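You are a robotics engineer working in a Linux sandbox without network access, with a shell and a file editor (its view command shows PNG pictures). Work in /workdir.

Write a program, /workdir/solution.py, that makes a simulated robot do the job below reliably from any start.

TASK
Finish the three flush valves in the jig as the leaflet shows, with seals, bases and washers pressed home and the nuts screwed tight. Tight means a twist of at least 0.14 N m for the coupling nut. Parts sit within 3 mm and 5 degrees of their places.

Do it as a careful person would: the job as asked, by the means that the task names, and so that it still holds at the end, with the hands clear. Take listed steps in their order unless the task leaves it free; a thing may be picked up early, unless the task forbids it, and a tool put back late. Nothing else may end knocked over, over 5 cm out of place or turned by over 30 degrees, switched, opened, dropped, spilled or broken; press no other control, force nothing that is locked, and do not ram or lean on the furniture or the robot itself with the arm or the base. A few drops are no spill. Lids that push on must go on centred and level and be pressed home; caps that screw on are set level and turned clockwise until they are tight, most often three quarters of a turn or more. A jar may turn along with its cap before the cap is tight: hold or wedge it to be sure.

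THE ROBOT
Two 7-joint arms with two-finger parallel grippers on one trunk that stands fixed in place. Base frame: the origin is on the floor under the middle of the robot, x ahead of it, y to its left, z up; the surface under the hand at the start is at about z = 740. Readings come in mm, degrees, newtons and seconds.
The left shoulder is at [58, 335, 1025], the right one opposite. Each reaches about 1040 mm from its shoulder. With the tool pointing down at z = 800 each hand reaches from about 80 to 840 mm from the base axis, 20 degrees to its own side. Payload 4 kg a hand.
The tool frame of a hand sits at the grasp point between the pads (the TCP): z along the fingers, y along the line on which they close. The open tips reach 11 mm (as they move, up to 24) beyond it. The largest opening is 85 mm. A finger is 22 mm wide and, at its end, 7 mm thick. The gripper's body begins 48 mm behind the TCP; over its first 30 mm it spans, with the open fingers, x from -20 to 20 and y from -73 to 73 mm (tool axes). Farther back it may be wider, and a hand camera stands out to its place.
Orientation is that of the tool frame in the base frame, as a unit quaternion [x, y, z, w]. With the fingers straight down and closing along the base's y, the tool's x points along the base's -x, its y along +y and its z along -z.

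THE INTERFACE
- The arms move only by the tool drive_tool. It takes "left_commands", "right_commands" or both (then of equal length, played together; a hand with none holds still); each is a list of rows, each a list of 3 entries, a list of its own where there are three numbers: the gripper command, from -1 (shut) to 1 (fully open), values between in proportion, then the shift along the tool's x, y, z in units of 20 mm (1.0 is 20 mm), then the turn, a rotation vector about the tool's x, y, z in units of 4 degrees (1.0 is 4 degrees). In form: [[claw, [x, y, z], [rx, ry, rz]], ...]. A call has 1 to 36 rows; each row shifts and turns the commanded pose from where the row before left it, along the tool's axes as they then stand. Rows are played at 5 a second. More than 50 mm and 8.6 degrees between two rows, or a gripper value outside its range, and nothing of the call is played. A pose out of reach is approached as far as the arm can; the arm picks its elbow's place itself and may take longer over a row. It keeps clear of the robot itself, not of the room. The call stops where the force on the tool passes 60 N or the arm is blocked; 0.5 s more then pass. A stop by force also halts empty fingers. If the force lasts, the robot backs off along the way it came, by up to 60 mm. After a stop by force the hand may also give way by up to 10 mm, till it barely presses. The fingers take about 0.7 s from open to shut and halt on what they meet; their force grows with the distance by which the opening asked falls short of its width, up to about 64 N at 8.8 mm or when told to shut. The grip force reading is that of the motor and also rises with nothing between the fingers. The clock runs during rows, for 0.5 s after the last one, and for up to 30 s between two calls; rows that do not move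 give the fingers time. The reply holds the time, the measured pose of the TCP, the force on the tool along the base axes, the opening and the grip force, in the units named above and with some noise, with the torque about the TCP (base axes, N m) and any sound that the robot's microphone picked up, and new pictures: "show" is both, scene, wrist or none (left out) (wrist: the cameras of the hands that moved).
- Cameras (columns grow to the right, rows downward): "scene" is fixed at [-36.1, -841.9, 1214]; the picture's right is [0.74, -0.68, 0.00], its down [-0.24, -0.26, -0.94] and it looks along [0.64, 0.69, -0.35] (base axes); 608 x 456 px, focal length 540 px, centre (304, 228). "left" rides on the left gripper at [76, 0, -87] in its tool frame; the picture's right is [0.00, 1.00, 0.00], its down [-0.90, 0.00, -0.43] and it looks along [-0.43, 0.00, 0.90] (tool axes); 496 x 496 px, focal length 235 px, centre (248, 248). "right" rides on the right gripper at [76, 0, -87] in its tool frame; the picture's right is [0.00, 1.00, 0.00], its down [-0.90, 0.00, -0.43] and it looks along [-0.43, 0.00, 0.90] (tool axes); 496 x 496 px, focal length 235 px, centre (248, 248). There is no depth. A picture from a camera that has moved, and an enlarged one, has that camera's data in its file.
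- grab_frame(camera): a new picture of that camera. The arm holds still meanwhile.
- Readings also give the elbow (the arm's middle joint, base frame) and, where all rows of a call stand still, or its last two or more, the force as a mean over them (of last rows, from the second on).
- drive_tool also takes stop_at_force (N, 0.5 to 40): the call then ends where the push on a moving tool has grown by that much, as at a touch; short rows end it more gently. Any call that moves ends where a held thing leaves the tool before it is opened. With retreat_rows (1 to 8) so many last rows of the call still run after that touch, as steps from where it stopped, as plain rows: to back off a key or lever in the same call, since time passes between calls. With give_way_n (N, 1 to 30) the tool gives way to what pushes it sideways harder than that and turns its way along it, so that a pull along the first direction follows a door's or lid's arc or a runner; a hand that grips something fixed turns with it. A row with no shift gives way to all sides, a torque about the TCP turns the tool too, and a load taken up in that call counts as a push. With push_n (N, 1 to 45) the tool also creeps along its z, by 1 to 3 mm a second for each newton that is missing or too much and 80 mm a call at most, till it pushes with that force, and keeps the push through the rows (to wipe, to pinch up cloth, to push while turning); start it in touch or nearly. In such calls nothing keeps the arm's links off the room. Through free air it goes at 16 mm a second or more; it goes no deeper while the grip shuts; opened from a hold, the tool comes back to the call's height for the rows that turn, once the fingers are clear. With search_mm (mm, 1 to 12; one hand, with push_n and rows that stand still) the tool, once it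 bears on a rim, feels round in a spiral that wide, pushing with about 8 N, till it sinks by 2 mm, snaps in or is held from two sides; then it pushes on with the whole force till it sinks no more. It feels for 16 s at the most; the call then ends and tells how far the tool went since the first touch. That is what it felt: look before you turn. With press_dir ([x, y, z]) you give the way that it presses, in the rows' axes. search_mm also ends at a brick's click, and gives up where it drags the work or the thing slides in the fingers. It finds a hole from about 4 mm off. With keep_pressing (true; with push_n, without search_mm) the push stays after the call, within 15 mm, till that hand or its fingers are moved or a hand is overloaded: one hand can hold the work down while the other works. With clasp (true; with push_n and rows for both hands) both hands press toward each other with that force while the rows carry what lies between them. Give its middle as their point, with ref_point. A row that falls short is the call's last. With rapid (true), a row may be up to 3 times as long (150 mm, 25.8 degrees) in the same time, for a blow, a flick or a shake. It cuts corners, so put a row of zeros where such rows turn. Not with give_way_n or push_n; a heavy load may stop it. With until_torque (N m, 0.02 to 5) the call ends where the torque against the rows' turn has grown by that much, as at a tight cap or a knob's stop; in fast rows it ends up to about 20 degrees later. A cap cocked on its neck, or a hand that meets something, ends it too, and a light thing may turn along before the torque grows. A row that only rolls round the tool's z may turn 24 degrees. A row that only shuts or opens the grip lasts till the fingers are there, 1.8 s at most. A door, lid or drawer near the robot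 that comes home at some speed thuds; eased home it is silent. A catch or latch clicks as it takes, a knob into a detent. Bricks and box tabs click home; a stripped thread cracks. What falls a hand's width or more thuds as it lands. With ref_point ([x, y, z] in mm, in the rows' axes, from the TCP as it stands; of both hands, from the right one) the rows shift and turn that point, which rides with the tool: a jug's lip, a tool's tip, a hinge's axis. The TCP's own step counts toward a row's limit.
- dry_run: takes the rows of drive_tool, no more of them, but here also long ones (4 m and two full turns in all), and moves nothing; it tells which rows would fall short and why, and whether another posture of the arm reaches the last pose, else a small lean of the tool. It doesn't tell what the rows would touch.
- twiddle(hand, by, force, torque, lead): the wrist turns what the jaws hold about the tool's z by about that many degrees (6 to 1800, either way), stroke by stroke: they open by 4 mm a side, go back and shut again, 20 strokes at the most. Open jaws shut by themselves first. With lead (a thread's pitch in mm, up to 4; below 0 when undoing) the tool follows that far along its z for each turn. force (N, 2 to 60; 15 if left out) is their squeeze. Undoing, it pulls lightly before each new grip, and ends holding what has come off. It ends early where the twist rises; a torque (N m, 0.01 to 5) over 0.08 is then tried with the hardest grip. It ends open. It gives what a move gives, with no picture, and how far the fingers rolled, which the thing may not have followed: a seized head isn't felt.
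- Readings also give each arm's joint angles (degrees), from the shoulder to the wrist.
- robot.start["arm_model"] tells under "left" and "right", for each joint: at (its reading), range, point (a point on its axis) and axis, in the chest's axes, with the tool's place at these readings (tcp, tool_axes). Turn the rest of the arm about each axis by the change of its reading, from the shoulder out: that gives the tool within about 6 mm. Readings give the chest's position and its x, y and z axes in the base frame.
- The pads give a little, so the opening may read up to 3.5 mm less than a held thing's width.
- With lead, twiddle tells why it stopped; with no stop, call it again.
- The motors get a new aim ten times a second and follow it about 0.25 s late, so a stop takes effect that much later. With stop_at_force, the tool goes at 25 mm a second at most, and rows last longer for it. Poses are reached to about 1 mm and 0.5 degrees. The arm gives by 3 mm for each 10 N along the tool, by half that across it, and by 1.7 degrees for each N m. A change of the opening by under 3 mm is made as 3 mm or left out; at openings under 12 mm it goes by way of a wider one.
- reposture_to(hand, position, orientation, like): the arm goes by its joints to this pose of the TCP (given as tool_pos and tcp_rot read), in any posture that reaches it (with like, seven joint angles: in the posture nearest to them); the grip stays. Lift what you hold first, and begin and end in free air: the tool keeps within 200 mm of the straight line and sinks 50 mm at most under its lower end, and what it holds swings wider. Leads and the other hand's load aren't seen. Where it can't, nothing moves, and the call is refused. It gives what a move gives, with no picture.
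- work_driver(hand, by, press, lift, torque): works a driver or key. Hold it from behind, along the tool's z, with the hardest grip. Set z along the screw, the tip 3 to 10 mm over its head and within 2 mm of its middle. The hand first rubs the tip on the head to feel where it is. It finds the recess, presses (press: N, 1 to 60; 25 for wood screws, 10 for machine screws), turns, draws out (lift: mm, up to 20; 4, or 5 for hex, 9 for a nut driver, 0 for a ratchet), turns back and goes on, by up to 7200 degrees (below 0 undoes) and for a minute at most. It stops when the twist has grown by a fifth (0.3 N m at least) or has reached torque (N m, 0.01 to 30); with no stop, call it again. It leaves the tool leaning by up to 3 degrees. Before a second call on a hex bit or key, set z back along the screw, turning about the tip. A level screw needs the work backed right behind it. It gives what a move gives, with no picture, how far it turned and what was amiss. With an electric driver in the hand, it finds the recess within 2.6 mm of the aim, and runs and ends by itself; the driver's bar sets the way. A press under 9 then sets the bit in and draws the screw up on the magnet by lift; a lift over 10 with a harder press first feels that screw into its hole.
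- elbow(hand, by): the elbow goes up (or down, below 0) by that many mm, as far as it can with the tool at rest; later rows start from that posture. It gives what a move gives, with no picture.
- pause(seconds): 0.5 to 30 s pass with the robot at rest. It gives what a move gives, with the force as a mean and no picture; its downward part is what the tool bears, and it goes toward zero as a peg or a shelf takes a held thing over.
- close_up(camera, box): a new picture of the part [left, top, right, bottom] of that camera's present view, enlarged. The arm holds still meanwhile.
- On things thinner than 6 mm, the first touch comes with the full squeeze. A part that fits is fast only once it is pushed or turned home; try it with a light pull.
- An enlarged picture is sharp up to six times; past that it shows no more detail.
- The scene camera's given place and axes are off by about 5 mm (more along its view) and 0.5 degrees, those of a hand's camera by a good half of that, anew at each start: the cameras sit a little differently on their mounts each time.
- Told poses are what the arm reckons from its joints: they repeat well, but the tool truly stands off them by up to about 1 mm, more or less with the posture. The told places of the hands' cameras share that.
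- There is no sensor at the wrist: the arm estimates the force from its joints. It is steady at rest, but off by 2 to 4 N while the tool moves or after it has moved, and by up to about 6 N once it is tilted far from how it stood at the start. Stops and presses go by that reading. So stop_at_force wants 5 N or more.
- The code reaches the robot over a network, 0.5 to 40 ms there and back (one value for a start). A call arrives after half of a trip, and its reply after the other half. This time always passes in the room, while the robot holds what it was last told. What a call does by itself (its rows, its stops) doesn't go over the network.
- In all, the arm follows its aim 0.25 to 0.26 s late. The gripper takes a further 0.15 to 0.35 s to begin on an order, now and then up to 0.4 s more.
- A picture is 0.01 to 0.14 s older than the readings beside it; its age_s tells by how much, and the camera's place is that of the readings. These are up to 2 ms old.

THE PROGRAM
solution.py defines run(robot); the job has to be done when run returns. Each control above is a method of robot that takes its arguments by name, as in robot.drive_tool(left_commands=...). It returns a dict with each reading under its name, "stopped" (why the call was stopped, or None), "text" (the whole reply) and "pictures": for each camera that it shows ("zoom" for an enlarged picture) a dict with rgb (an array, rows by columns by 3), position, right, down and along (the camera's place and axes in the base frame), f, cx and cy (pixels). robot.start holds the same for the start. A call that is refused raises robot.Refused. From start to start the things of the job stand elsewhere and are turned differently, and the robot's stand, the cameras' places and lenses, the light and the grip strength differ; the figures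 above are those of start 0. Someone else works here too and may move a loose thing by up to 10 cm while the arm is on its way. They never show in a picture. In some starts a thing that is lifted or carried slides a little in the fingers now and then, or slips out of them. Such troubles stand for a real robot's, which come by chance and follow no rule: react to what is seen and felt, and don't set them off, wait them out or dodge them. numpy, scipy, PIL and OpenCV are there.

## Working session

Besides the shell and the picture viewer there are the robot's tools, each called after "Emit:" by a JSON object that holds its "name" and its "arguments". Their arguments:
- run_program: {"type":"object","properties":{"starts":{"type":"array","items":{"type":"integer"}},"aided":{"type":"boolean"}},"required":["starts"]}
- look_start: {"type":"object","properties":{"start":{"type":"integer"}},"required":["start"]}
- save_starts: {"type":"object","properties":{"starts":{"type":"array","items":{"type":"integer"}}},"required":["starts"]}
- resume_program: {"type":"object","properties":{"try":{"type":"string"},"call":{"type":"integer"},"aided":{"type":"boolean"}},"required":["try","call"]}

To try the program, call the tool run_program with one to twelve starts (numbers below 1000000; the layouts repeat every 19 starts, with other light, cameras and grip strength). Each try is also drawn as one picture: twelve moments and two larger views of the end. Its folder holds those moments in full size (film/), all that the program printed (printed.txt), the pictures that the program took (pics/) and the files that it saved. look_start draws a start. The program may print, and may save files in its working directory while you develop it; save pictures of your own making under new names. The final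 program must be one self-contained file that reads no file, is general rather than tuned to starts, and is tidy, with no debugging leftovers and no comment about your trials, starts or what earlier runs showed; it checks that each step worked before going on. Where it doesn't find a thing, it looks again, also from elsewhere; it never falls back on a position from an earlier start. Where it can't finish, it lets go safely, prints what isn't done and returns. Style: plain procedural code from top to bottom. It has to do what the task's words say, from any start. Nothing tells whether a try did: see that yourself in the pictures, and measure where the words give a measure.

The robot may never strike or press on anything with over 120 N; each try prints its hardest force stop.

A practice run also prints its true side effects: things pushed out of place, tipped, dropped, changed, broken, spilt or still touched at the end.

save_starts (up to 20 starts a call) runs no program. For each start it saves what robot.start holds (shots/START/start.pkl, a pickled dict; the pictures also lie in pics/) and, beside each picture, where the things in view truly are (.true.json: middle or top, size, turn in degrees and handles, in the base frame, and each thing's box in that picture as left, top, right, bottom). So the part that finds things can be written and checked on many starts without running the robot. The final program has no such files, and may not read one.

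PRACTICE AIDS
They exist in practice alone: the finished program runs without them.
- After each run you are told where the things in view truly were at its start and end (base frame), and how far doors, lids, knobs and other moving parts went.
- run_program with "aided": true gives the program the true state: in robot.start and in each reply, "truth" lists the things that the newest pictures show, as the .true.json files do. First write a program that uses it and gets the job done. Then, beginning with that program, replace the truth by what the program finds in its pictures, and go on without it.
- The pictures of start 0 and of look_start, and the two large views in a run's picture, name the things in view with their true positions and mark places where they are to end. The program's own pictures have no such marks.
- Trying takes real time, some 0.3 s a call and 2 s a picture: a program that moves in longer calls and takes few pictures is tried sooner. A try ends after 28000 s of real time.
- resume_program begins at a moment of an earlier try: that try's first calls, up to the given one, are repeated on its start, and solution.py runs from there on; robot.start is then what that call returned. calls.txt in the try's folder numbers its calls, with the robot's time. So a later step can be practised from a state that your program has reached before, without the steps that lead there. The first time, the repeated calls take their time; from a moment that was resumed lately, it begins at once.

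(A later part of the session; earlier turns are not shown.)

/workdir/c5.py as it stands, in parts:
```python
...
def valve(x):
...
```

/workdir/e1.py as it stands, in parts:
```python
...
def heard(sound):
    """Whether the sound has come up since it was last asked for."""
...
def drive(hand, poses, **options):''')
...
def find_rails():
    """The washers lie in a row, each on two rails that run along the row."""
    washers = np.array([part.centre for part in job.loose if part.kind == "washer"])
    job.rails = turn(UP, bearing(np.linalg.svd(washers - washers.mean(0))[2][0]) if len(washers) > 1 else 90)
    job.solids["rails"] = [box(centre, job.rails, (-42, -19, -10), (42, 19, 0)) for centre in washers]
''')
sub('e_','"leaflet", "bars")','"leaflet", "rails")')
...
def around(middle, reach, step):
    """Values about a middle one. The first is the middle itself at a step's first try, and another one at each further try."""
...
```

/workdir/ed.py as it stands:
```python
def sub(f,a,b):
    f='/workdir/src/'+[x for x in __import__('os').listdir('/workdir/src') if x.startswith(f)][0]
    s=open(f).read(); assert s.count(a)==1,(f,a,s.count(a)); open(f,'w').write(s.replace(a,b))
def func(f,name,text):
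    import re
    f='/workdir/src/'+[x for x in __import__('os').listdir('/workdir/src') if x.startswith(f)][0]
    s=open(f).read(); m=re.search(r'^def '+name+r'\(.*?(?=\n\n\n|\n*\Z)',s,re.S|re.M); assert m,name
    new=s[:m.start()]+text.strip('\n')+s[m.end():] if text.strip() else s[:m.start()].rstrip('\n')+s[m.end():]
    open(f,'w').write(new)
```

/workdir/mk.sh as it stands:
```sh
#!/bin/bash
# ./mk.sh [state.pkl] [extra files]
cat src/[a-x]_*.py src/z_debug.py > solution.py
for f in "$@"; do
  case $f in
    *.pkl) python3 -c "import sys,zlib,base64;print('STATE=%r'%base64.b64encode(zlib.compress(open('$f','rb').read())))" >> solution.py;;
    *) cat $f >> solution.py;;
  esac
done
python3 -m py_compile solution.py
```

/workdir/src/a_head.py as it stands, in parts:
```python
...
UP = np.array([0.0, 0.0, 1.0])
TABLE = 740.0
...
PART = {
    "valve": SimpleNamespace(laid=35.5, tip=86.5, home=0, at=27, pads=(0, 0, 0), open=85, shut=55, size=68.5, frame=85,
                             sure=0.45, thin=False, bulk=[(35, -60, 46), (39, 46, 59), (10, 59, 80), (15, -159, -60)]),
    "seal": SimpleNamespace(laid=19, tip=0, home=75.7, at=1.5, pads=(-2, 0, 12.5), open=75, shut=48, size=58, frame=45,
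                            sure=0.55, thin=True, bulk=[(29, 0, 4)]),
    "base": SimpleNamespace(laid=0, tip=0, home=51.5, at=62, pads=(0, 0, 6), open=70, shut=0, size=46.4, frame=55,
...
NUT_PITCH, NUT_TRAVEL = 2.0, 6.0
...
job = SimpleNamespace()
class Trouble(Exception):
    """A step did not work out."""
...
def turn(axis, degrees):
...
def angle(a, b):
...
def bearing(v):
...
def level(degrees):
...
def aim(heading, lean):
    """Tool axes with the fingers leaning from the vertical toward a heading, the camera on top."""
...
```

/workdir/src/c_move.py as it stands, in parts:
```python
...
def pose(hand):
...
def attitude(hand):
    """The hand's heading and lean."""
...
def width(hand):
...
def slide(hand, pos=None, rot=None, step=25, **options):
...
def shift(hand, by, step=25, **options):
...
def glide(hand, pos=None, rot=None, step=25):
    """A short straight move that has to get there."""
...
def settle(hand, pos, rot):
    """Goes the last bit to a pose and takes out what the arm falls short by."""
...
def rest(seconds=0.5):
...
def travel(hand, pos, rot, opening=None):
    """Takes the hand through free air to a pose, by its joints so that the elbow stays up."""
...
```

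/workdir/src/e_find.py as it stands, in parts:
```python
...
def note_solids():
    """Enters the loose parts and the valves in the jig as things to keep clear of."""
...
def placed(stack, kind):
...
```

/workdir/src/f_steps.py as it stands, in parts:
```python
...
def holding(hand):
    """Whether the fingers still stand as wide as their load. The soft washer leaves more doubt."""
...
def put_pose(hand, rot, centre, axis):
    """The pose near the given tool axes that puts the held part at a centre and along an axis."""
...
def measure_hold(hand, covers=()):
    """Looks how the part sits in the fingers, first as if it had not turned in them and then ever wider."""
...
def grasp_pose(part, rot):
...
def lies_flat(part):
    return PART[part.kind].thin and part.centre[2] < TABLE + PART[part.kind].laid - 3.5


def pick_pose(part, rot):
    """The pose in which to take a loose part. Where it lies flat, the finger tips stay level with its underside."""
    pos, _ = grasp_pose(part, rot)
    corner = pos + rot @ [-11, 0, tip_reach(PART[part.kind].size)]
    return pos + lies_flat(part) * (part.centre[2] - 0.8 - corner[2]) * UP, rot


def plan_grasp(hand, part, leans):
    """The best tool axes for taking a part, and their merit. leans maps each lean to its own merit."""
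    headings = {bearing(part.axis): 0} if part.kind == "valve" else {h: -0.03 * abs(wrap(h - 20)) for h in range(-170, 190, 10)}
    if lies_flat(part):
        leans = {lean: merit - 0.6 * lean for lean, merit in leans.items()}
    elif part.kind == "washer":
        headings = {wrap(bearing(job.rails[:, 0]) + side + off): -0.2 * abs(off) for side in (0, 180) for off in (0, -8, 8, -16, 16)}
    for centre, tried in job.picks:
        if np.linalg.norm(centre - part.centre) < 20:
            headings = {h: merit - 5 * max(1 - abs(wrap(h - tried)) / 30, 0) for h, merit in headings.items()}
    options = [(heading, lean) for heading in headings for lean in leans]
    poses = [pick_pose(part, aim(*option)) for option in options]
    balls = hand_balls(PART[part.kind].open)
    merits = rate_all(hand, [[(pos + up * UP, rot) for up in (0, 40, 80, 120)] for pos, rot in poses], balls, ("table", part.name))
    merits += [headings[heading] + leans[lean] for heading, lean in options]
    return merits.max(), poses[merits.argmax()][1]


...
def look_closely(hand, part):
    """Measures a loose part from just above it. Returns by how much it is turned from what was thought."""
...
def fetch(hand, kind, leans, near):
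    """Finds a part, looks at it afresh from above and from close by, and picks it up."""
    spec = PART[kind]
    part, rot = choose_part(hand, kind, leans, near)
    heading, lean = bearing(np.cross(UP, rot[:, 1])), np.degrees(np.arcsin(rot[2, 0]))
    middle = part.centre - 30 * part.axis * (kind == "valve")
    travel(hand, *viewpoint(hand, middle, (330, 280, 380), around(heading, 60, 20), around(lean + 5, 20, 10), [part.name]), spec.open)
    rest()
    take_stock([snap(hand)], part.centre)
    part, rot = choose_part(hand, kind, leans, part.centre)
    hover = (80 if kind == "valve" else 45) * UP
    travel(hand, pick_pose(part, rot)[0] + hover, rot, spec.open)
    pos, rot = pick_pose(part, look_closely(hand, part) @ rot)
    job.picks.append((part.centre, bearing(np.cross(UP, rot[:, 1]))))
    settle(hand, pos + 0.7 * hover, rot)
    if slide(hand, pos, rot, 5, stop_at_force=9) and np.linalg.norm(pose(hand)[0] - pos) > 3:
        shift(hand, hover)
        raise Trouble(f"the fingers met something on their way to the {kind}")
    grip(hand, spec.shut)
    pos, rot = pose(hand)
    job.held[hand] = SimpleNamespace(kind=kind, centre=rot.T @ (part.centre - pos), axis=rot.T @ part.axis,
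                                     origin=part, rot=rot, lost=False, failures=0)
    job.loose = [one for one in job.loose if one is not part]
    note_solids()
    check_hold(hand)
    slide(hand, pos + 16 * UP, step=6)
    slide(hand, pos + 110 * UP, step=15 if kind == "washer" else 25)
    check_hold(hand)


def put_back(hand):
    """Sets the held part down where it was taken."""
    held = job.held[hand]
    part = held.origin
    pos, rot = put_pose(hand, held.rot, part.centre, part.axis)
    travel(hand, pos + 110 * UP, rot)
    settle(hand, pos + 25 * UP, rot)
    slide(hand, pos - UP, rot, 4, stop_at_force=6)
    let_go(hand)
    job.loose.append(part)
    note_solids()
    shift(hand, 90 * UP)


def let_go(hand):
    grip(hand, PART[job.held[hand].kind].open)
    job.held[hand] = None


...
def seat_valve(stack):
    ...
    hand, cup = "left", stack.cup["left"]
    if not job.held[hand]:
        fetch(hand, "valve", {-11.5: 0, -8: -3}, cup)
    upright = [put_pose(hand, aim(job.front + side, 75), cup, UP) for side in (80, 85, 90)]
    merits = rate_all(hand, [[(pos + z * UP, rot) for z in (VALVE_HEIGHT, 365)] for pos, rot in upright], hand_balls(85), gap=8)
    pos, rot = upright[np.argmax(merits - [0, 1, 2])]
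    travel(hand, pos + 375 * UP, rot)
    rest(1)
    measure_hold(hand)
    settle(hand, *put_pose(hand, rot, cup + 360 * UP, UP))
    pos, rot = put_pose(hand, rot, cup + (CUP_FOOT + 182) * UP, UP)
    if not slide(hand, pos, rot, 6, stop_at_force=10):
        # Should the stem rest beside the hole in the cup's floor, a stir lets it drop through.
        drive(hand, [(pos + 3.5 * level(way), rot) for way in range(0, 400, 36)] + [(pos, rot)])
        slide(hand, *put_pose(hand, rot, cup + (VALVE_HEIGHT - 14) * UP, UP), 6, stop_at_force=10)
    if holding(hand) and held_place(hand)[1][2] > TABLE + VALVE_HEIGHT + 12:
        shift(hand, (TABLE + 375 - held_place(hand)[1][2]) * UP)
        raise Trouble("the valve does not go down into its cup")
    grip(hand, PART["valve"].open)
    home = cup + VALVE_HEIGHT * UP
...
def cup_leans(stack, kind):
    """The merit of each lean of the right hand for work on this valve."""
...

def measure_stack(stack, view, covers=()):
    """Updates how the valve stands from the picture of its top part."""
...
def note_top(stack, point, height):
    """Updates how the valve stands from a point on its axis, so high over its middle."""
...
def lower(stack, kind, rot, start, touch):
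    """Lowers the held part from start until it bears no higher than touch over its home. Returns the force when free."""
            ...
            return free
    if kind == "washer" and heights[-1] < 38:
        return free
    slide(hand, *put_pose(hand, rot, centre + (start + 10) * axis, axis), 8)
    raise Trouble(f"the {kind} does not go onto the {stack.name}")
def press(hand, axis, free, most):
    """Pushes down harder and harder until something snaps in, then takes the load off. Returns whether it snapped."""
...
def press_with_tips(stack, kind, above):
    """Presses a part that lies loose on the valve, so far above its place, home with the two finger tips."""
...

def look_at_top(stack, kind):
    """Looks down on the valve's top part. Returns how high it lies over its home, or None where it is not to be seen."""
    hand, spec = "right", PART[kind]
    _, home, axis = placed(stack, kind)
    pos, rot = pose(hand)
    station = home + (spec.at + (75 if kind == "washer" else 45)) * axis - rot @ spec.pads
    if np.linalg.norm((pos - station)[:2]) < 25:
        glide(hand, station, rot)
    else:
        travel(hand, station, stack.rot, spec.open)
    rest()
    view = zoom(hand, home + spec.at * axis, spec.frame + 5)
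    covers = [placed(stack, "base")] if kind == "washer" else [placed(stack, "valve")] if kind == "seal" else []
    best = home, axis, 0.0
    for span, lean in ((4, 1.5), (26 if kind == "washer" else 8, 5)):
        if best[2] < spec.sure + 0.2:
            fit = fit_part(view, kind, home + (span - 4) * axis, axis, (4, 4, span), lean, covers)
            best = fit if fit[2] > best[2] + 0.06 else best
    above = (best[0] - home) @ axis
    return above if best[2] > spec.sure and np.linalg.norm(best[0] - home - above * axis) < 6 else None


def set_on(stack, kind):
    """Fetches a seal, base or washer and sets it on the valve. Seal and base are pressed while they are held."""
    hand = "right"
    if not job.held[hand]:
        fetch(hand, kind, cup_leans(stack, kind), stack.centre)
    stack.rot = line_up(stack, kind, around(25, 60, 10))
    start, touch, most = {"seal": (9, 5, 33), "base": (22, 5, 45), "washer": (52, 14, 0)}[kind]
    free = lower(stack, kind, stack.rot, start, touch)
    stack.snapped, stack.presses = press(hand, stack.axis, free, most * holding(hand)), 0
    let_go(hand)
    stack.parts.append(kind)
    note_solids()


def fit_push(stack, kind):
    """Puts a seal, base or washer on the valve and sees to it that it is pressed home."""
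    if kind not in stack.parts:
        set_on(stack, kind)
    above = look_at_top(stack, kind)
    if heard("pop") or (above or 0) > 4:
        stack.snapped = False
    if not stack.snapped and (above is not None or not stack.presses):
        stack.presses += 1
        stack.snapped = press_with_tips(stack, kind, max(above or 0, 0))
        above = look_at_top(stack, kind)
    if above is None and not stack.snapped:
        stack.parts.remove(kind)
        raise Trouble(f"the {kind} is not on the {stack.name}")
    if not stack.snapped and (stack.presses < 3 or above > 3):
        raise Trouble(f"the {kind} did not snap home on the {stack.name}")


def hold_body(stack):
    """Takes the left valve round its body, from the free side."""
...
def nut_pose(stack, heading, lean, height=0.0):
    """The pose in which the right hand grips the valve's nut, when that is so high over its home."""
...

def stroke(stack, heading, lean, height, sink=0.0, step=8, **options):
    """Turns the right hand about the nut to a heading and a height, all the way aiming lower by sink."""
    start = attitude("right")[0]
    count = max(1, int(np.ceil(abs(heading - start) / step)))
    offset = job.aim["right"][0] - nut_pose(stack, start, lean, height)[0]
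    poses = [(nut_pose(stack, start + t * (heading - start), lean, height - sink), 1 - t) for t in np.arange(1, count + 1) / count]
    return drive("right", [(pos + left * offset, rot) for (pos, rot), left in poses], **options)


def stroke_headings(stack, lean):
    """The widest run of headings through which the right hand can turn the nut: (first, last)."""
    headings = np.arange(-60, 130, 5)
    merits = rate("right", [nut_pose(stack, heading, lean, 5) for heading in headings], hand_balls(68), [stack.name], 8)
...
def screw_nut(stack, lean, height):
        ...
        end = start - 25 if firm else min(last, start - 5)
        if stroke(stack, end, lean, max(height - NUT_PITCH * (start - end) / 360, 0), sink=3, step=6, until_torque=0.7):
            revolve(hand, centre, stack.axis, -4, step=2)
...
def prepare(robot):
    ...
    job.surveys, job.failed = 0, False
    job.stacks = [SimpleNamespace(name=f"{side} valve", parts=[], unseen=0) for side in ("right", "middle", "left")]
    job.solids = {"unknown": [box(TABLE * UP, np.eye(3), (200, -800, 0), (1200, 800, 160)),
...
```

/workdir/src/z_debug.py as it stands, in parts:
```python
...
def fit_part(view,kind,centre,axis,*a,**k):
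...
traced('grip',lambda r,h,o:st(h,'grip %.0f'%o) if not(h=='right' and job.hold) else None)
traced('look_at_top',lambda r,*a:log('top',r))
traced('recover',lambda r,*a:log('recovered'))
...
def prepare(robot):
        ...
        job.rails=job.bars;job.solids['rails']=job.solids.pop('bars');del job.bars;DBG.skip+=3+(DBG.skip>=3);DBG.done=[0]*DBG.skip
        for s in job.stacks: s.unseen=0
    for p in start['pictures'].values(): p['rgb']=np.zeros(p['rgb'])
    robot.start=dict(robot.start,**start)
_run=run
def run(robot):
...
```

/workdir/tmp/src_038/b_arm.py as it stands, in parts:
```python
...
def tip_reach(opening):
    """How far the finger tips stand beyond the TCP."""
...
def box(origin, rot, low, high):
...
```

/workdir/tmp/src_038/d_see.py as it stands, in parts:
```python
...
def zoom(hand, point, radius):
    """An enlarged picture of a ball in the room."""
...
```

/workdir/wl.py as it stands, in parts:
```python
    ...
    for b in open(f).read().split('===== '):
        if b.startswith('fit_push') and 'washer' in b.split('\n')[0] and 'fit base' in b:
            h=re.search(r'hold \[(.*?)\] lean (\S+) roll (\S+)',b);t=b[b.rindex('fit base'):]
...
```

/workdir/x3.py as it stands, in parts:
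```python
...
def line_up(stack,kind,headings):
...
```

```bash
cd /workdir && cat > e3.py <<'E'
from ed import *
func('f_','pick_pose','''
def pick_pose(part, rot):
    """The pose in which to take a loose part. Where it lies flat, the finger tips only just pass its underside."""
    pos, _ = grasp_pose(part, rot)
    corner = pos + rot @ [-11, 0, tip_reach(PART[part.kind].size)]
    depth = 0.8 + min(0.2 * angle(part.axis, UP), 4)
    return pos + lies_flat(part) * (part.centre[2] - depth - corner[2]) * UP, rot
''')
sub('f_','''    return PART[part.kind].thin and part.centre[2] < TABLE + PART[part.kind].laid - 3.5
''','''    """Whether a thin part has come off its place on the board and lies on something else."""
    spec = PART[part.kind]
    return spec.thin and (part.centre[2] < TABLE + spec.laid - 3.5 or angle(part.axis, UP) > 6)
''')
sub('f_','''        leans = {lean: merit - 0.6 * lean for lean, merit in leans.items()}
''','''        leans = {lean: merit - 0.6 * lean for lean, merit in leans.items()}
        headings = {h: merit - 200 * abs(level(h + 90) @ part.axis) for h, merit in headings.items()}
''')
sub('f_','''    pos, rot = pick_pose(part, look_closely(hand, part) @ rot)
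''','''    rot = look_closely(hand, part) @ rot
    if lies_flat(part):
        rot = plan_grasp(hand, part, leans)[1]
        travel(hand, pick_pose(part, rot)[0] + hover, rot)
        look_closely(hand, part)
    pos, rot = pick_pose(part, rot)
''')
func('f_','put_back','''
def put_back(hand):
    """Sets the held part down where it was taken, or a washer on the nearest free rails."""
    held = job.held[hand]
    part, rot = held.origin, held.rot
    if held.kind == "washer":
        free = [spot for spot in job.spots if all(np.linalg.norm(spot - one.centre) > 60 for one in job.loose)]
        part.centre, part.axis = min(free, key=lambda spot: np.linalg.norm(spot - part.centre)), UP
        rot = plan_grasp(hand, part, {25: 0})[1]
    pos, rot = put_pose(hand, rot, part.centre, part.axis)
    travel(hand, pos + 110 * UP, rot)
    settle(hand, pos + 25 * UP, rot)
    slide(hand, pos, rot, 4, stop_at_force=6)
    let_go(hand)
    job.loose.append(part)
    note_solids()
    shift(hand, 90 * UP)
''')
sub('e_','''    washers = np.array([part.centre for part in job.loose if part.kind == "washer"])
    job.rails = turn(UP, bearing(np.linalg.svd(washers - washers.mean(0))[2][0]) if len(washers) > 1 else 90)
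    job.solids["rails"] = [box(centre, job.rails, (-42, -19, -10), (42, 19, 0)) for centre in washers]
''','''    spots = job.spots = np.array([part.centre for part in job.loose if part.kind == "washer"])
    job.rails = turn(UP, bearing(np.linalg.svd(spots - spots.mean(0))[2][0]) if len(spots) > 1 else 90)
    job.solids["rails"] = [box(spot, job.rails, (-42, -19, -10), (42, 19, 0)) for spot in spots]
''')
sub('f_','''    measure_hold(hand)
    top = stack''','''    measure_hold(hand)
    if kind == "washer" and job.held[hand].centre[2] > tip_reach(width(hand)) + 1:
        put_back(hand)
        raise Trouble("the washer sat too near the finger tips to go on level")
    top = stack''')
sub('f_','''    if kind == "washer" and heights[-1] < 38:
        return free
''','')
func('f_','look_at_top','''
def look_at_top(stack, kind):
    """Looks down on the valve's top part. Returns how high it lies over its home, or None where it is not to be seen."""
    hand, spec = "right", PART[kind]
    _, home, axis = placed(stack, kind)
    station = home + (spec.at + (75 if kind == "washer" else 45)) * axis - stack.rot @ spec.pads
    if np.linalg.norm((pose(hand)[0] - station)[:2]) < 25:
        glide(hand, station, stack.rot)
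    else:
        travel(hand, station, stack.rot, spec.open)
    rest()
    view = zoom(hand, home + spec.at * axis, spec.frame + 5)
    covers = [placed(stack, "base")] if kind == "washer" else [placed(stack, "valve")] if kind == "seal" else []
    centre, _, share = fit_part(view, kind, home, axis, (4, 4, 4), 1.5, covers)
    if share < spec.sure + 0.2:
        measure_stack(stack, view, hidden=[kind])
        _, home, axis = placed(stack, kind)
        span, frame = 24 if kind == "washer" else 6, np.column_stack([np.cross(stack.rot[:, 1], axis), stack.rot[:, 1], axis])
        centre, _, share = fit_part(view, kind, home + (span - 2) * axis, axis, (3, 3, span), 5, covers, frame=frame, tip=28)
    above = (centre - home) @ axis
    return above if share > spec.sure and np.linalg.norm(centre - home - above * axis) < 6 else None
''')
func('f_','measure_stack','''
def measure_stack(stack, view, covers=(), hidden=()):
    """Updates how the valve stands from the picture of its top part. Parts named in hidden do not count as being on it."""
    parts = [one for one in stack.parts if one not in hidden]
    kind = "base" if "base" in parts else "valve"
    low, top = (25, 83) if kind == "base" else (40, 59)
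    for slack, height in ((8, 55), (4, 55), (2, top)):
        above = [placed(stack, one) for one in parts[parts.index(kind) + 1:]]
        centre, axis, share = fit_part(view, *placed(stack, kind), (slack, slack, 1), 0.7, [*covers, *above], (low, 100))
        if share < 0.35 or (height == top and share < PART[kind].sure):
            raise Trouble(f"the top of the {stack.name} cannot be made out")
        note_top(stack, centre + height * axis, PART[kind].home + height)
''')
func('f_','set_on','''
def set_on(stack, kind):
    """Fetches a seal, base or washer and sets it on the valve. Seal and base are pressed while they are held."""
    hand = "right"
    if not job.held[hand]:
        fetch(hand, kind, cup_leans(stack, kind), stack.centre)
    stack.rot = line_up(stack, kind, around(25, 60, 10))
    stack.offered = kind
    start, touch, most = {"seal": (9, 5, 33), "base": (22, 5, 45), "washer": (52, 14, 0)}[kind]
    free = lower(stack, kind, stack.rot, start, touch)
    stack.snapped = press(hand, stack.axis, free, most * holding(hand))
    let_go(hand)
''')
func('f_','fit_push','''
def fit_push(stack, kind):
    """Puts a seal, base or washer on the valve and sees to it that it is pressed home."""
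    if kind not in stack.parts:
        stack.snapped = False
        if job.held["right"] or stack.offered != kind:
            set_on(stack, kind)
        stack.parts.append(kind)
        note_solids()
    above = look_at_top(stack, kind)
    if above is None and not stack.snapped:
        stack.parts.remove(kind)
        stack.offered = None
        raise Trouble(f"the {kind} is not on the {stack.name}")
    if heard("pop") or not stack.snapped or (above or 0) > 4:
        stack.snapped = press_with_tips(stack, kind, max(above or 0, 0))
        if not stack.snapped or (look_at_top(stack, kind) or 0) > 4:
            raise Trouble(f"the {kind} did not snap home on the {stack.name}")
''')
sub('f_','parts=[], unseen=0)','parts=[], offered=None, unseen=0)')
s=open('src/z_debug.py').read()
s=s.replace("        for s in job.stacks: s.unseen=0\n","        for s in job.stacks: s.unseen=0\n    for s in job.stacks: s.offered=getattr(s,'offered',None)\n    job.spots=getattr(job,'spots',np.array([b[0]+5*UP for b in job.solids['rails']]))\n")
open('src/z_debug.py','w').write(s)
E
python3 e3.py && ./mk.sh && grep -h "hold \[" -B1 runs/042_start{9,21,26,47}/log.txt | grep -A1 "fit washer" | grep hold | cut -c1-70; grep "^\[[0-9]*|[0-9]*\] stroke " runs/042_start47/log.txt | sed -n '14,28p' | cut -c1-110; grep -h " top " runs/042*/log.txt | awk '{print $3}' | sort -n | awk '{a[NR]=$1} END{print a[1],a[2],a[5],a[int(NR/2)],a[NR-12],a[NR-8],a[NR-6],a[NR-4],a[NR]}'
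```

```text
[383|679] hold [-3.8 -0.6 14.1] lean 25.1 roll 0.1
[448|790] hold [-6.1 -1.1 12.8] lean 24.9 roll 0.0
[529|935] hold [-3.1 -1.6 19. ] lean 12.9 roll -0.1
[384|668] hold [-8.3  0.8 20.8] lean 24.7 roll -0.4
[478|817] hold [-4.   0.9 12.7] lean 25.2 roll -0.0
[566|973] hold [-5.4  0.8 17.6] lean 9.7 roll -0.6
[688|1208] hold [-1.   0.7 15.4] lean 27.3 roll 8.2
[595|1212] hold [-4.4 -0.3 14.7] lean 24.9 roll -0.1
[682|1364] hold [-5.7 -0.1 17. ] lean 9.7 roll 0.1
[725|1426] hold [-3.6 -0.6 14.9] lean 25.2 roll 0.4
[392|679] hold [-6.2  0.8 13.2] lean 25.0 roll -0.2
[456|788] hold [-5.1  0.8 15.9] lean 25.1 roll 0.2
[497|848] hold [-7.4  0.7 13.5] lean 32.3 roll 9.2
[679|1187] stroke 69.56 -0.31 5.61 [ 488.9  129.5 1059.7] 5.00 [0.5 3.6 1.8]
[683|1197] stroke 169.49 -0.04 5.06 [ 488.8  130.1 1063.3] 5.00 [ 1.  -1.2  2.7]
[687|1208] stroke 269.12 -0.01 4.50 [ 489.3  129.9 1058.8] 5.00 [ 1.4 -0.2  0.9]
[691|1218] stroke 368.98 -0.07 3.95 [ 488.7  130.6 1058.4] 5.00 [ 1.2 -0.5  2.9]
[695|1228] stroke 468.50 -0.01 3.40 [ 489.1  129.6 1061.4] 5.00 [ 0.1 -0.2  3.4]
[699|1238] stroke 568.75 0.06 2.84 [ 489.7  129.6 1057.1] 5.00 [ 0.2  1.4 -0.6]
[703|1248] stroke 668.76 0.15 2.28 [ 488.2  130.3 1060.7] 5.00 [ 0.4 -2.5  7.1]
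[707|1259] stroke 768.58 0.02 1.73 [ 488.6  130.3 1055.3] 5.00 [0.5 1.6 0. ]
[711|1269] stroke 868.16 -0.00 1.18 [ 487.6  130.8 1058.4] 5.00 [1.  0.4 5.4]
[715|1279] stroke 967.70 -0.10 0.62 [ 489.9  129.9 1054.9] 5.00 [-0.1  0.3  0.7]
[719|1290] stroke 1067.58 0.11 0.07 [ 488.4  129.4 1057.8] 5.00 [-1.2 -0.4  3.9]
[724|1298] stroke 1084.79 0.32 0 [ 491.7  126.4 1054.7] 5.00 [0.9 2.3 0.7]
[729|1304] stroke 1091.61 0.40 0 [ 489.1  128.7 1058.1] 5.00 [ 0.3 -0.9 -0.2]
[789|1404] stroke 30.28 0.03 5.83 [ 496.9  232.5 1060. ] 68.60 [0.3 0.2 3.9]
[793|1413] stroke 105.22 0.06 5.42 [ 496.   232.9 1060.8] 68.60 [ 0.3 -0.4  2. ]
-1.35 -1.32 -1.06 -0.06 0.54 0.90 0.94 1.21 40.47
```

```bash
cd /workdir && cat > e4.py <<'E'
from ed import *
func('f_','stroke','''
def stroke(stack, heading, lean, height, sink=0.0, step=8, **options):
    """Turns the right hand about the nut to a heading. It ends at the given height or, with sink, that much lower than it is."""
    start = attitude("right")[0]
    offset = job.aim["right"][0] - nut_pose(stack, start, lean, height)[0]
    count = max(1, int(np.ceil(abs(heading - start) / step)))
    poses = []
    for t in np.arange(1, count + 1) / count:
        pos, rot = nut_pose(stack, start + t * (heading - start), lean, height - sink)
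        poses.append((pos + offset * [1 - t, 1 - t, 1 if sink else 1 - t], rot))
    return drive("right", poses, **options)
''')
sub('f_','if stroke(stack, end, lean, max(height - NUT_PITCH * (start - end) / 360, 0), sink=3,','if stroke(stack, end, lean, height, sink=3.5,')
E
python3 e4.py && ./mk.sh
```

```text
(no output)
```

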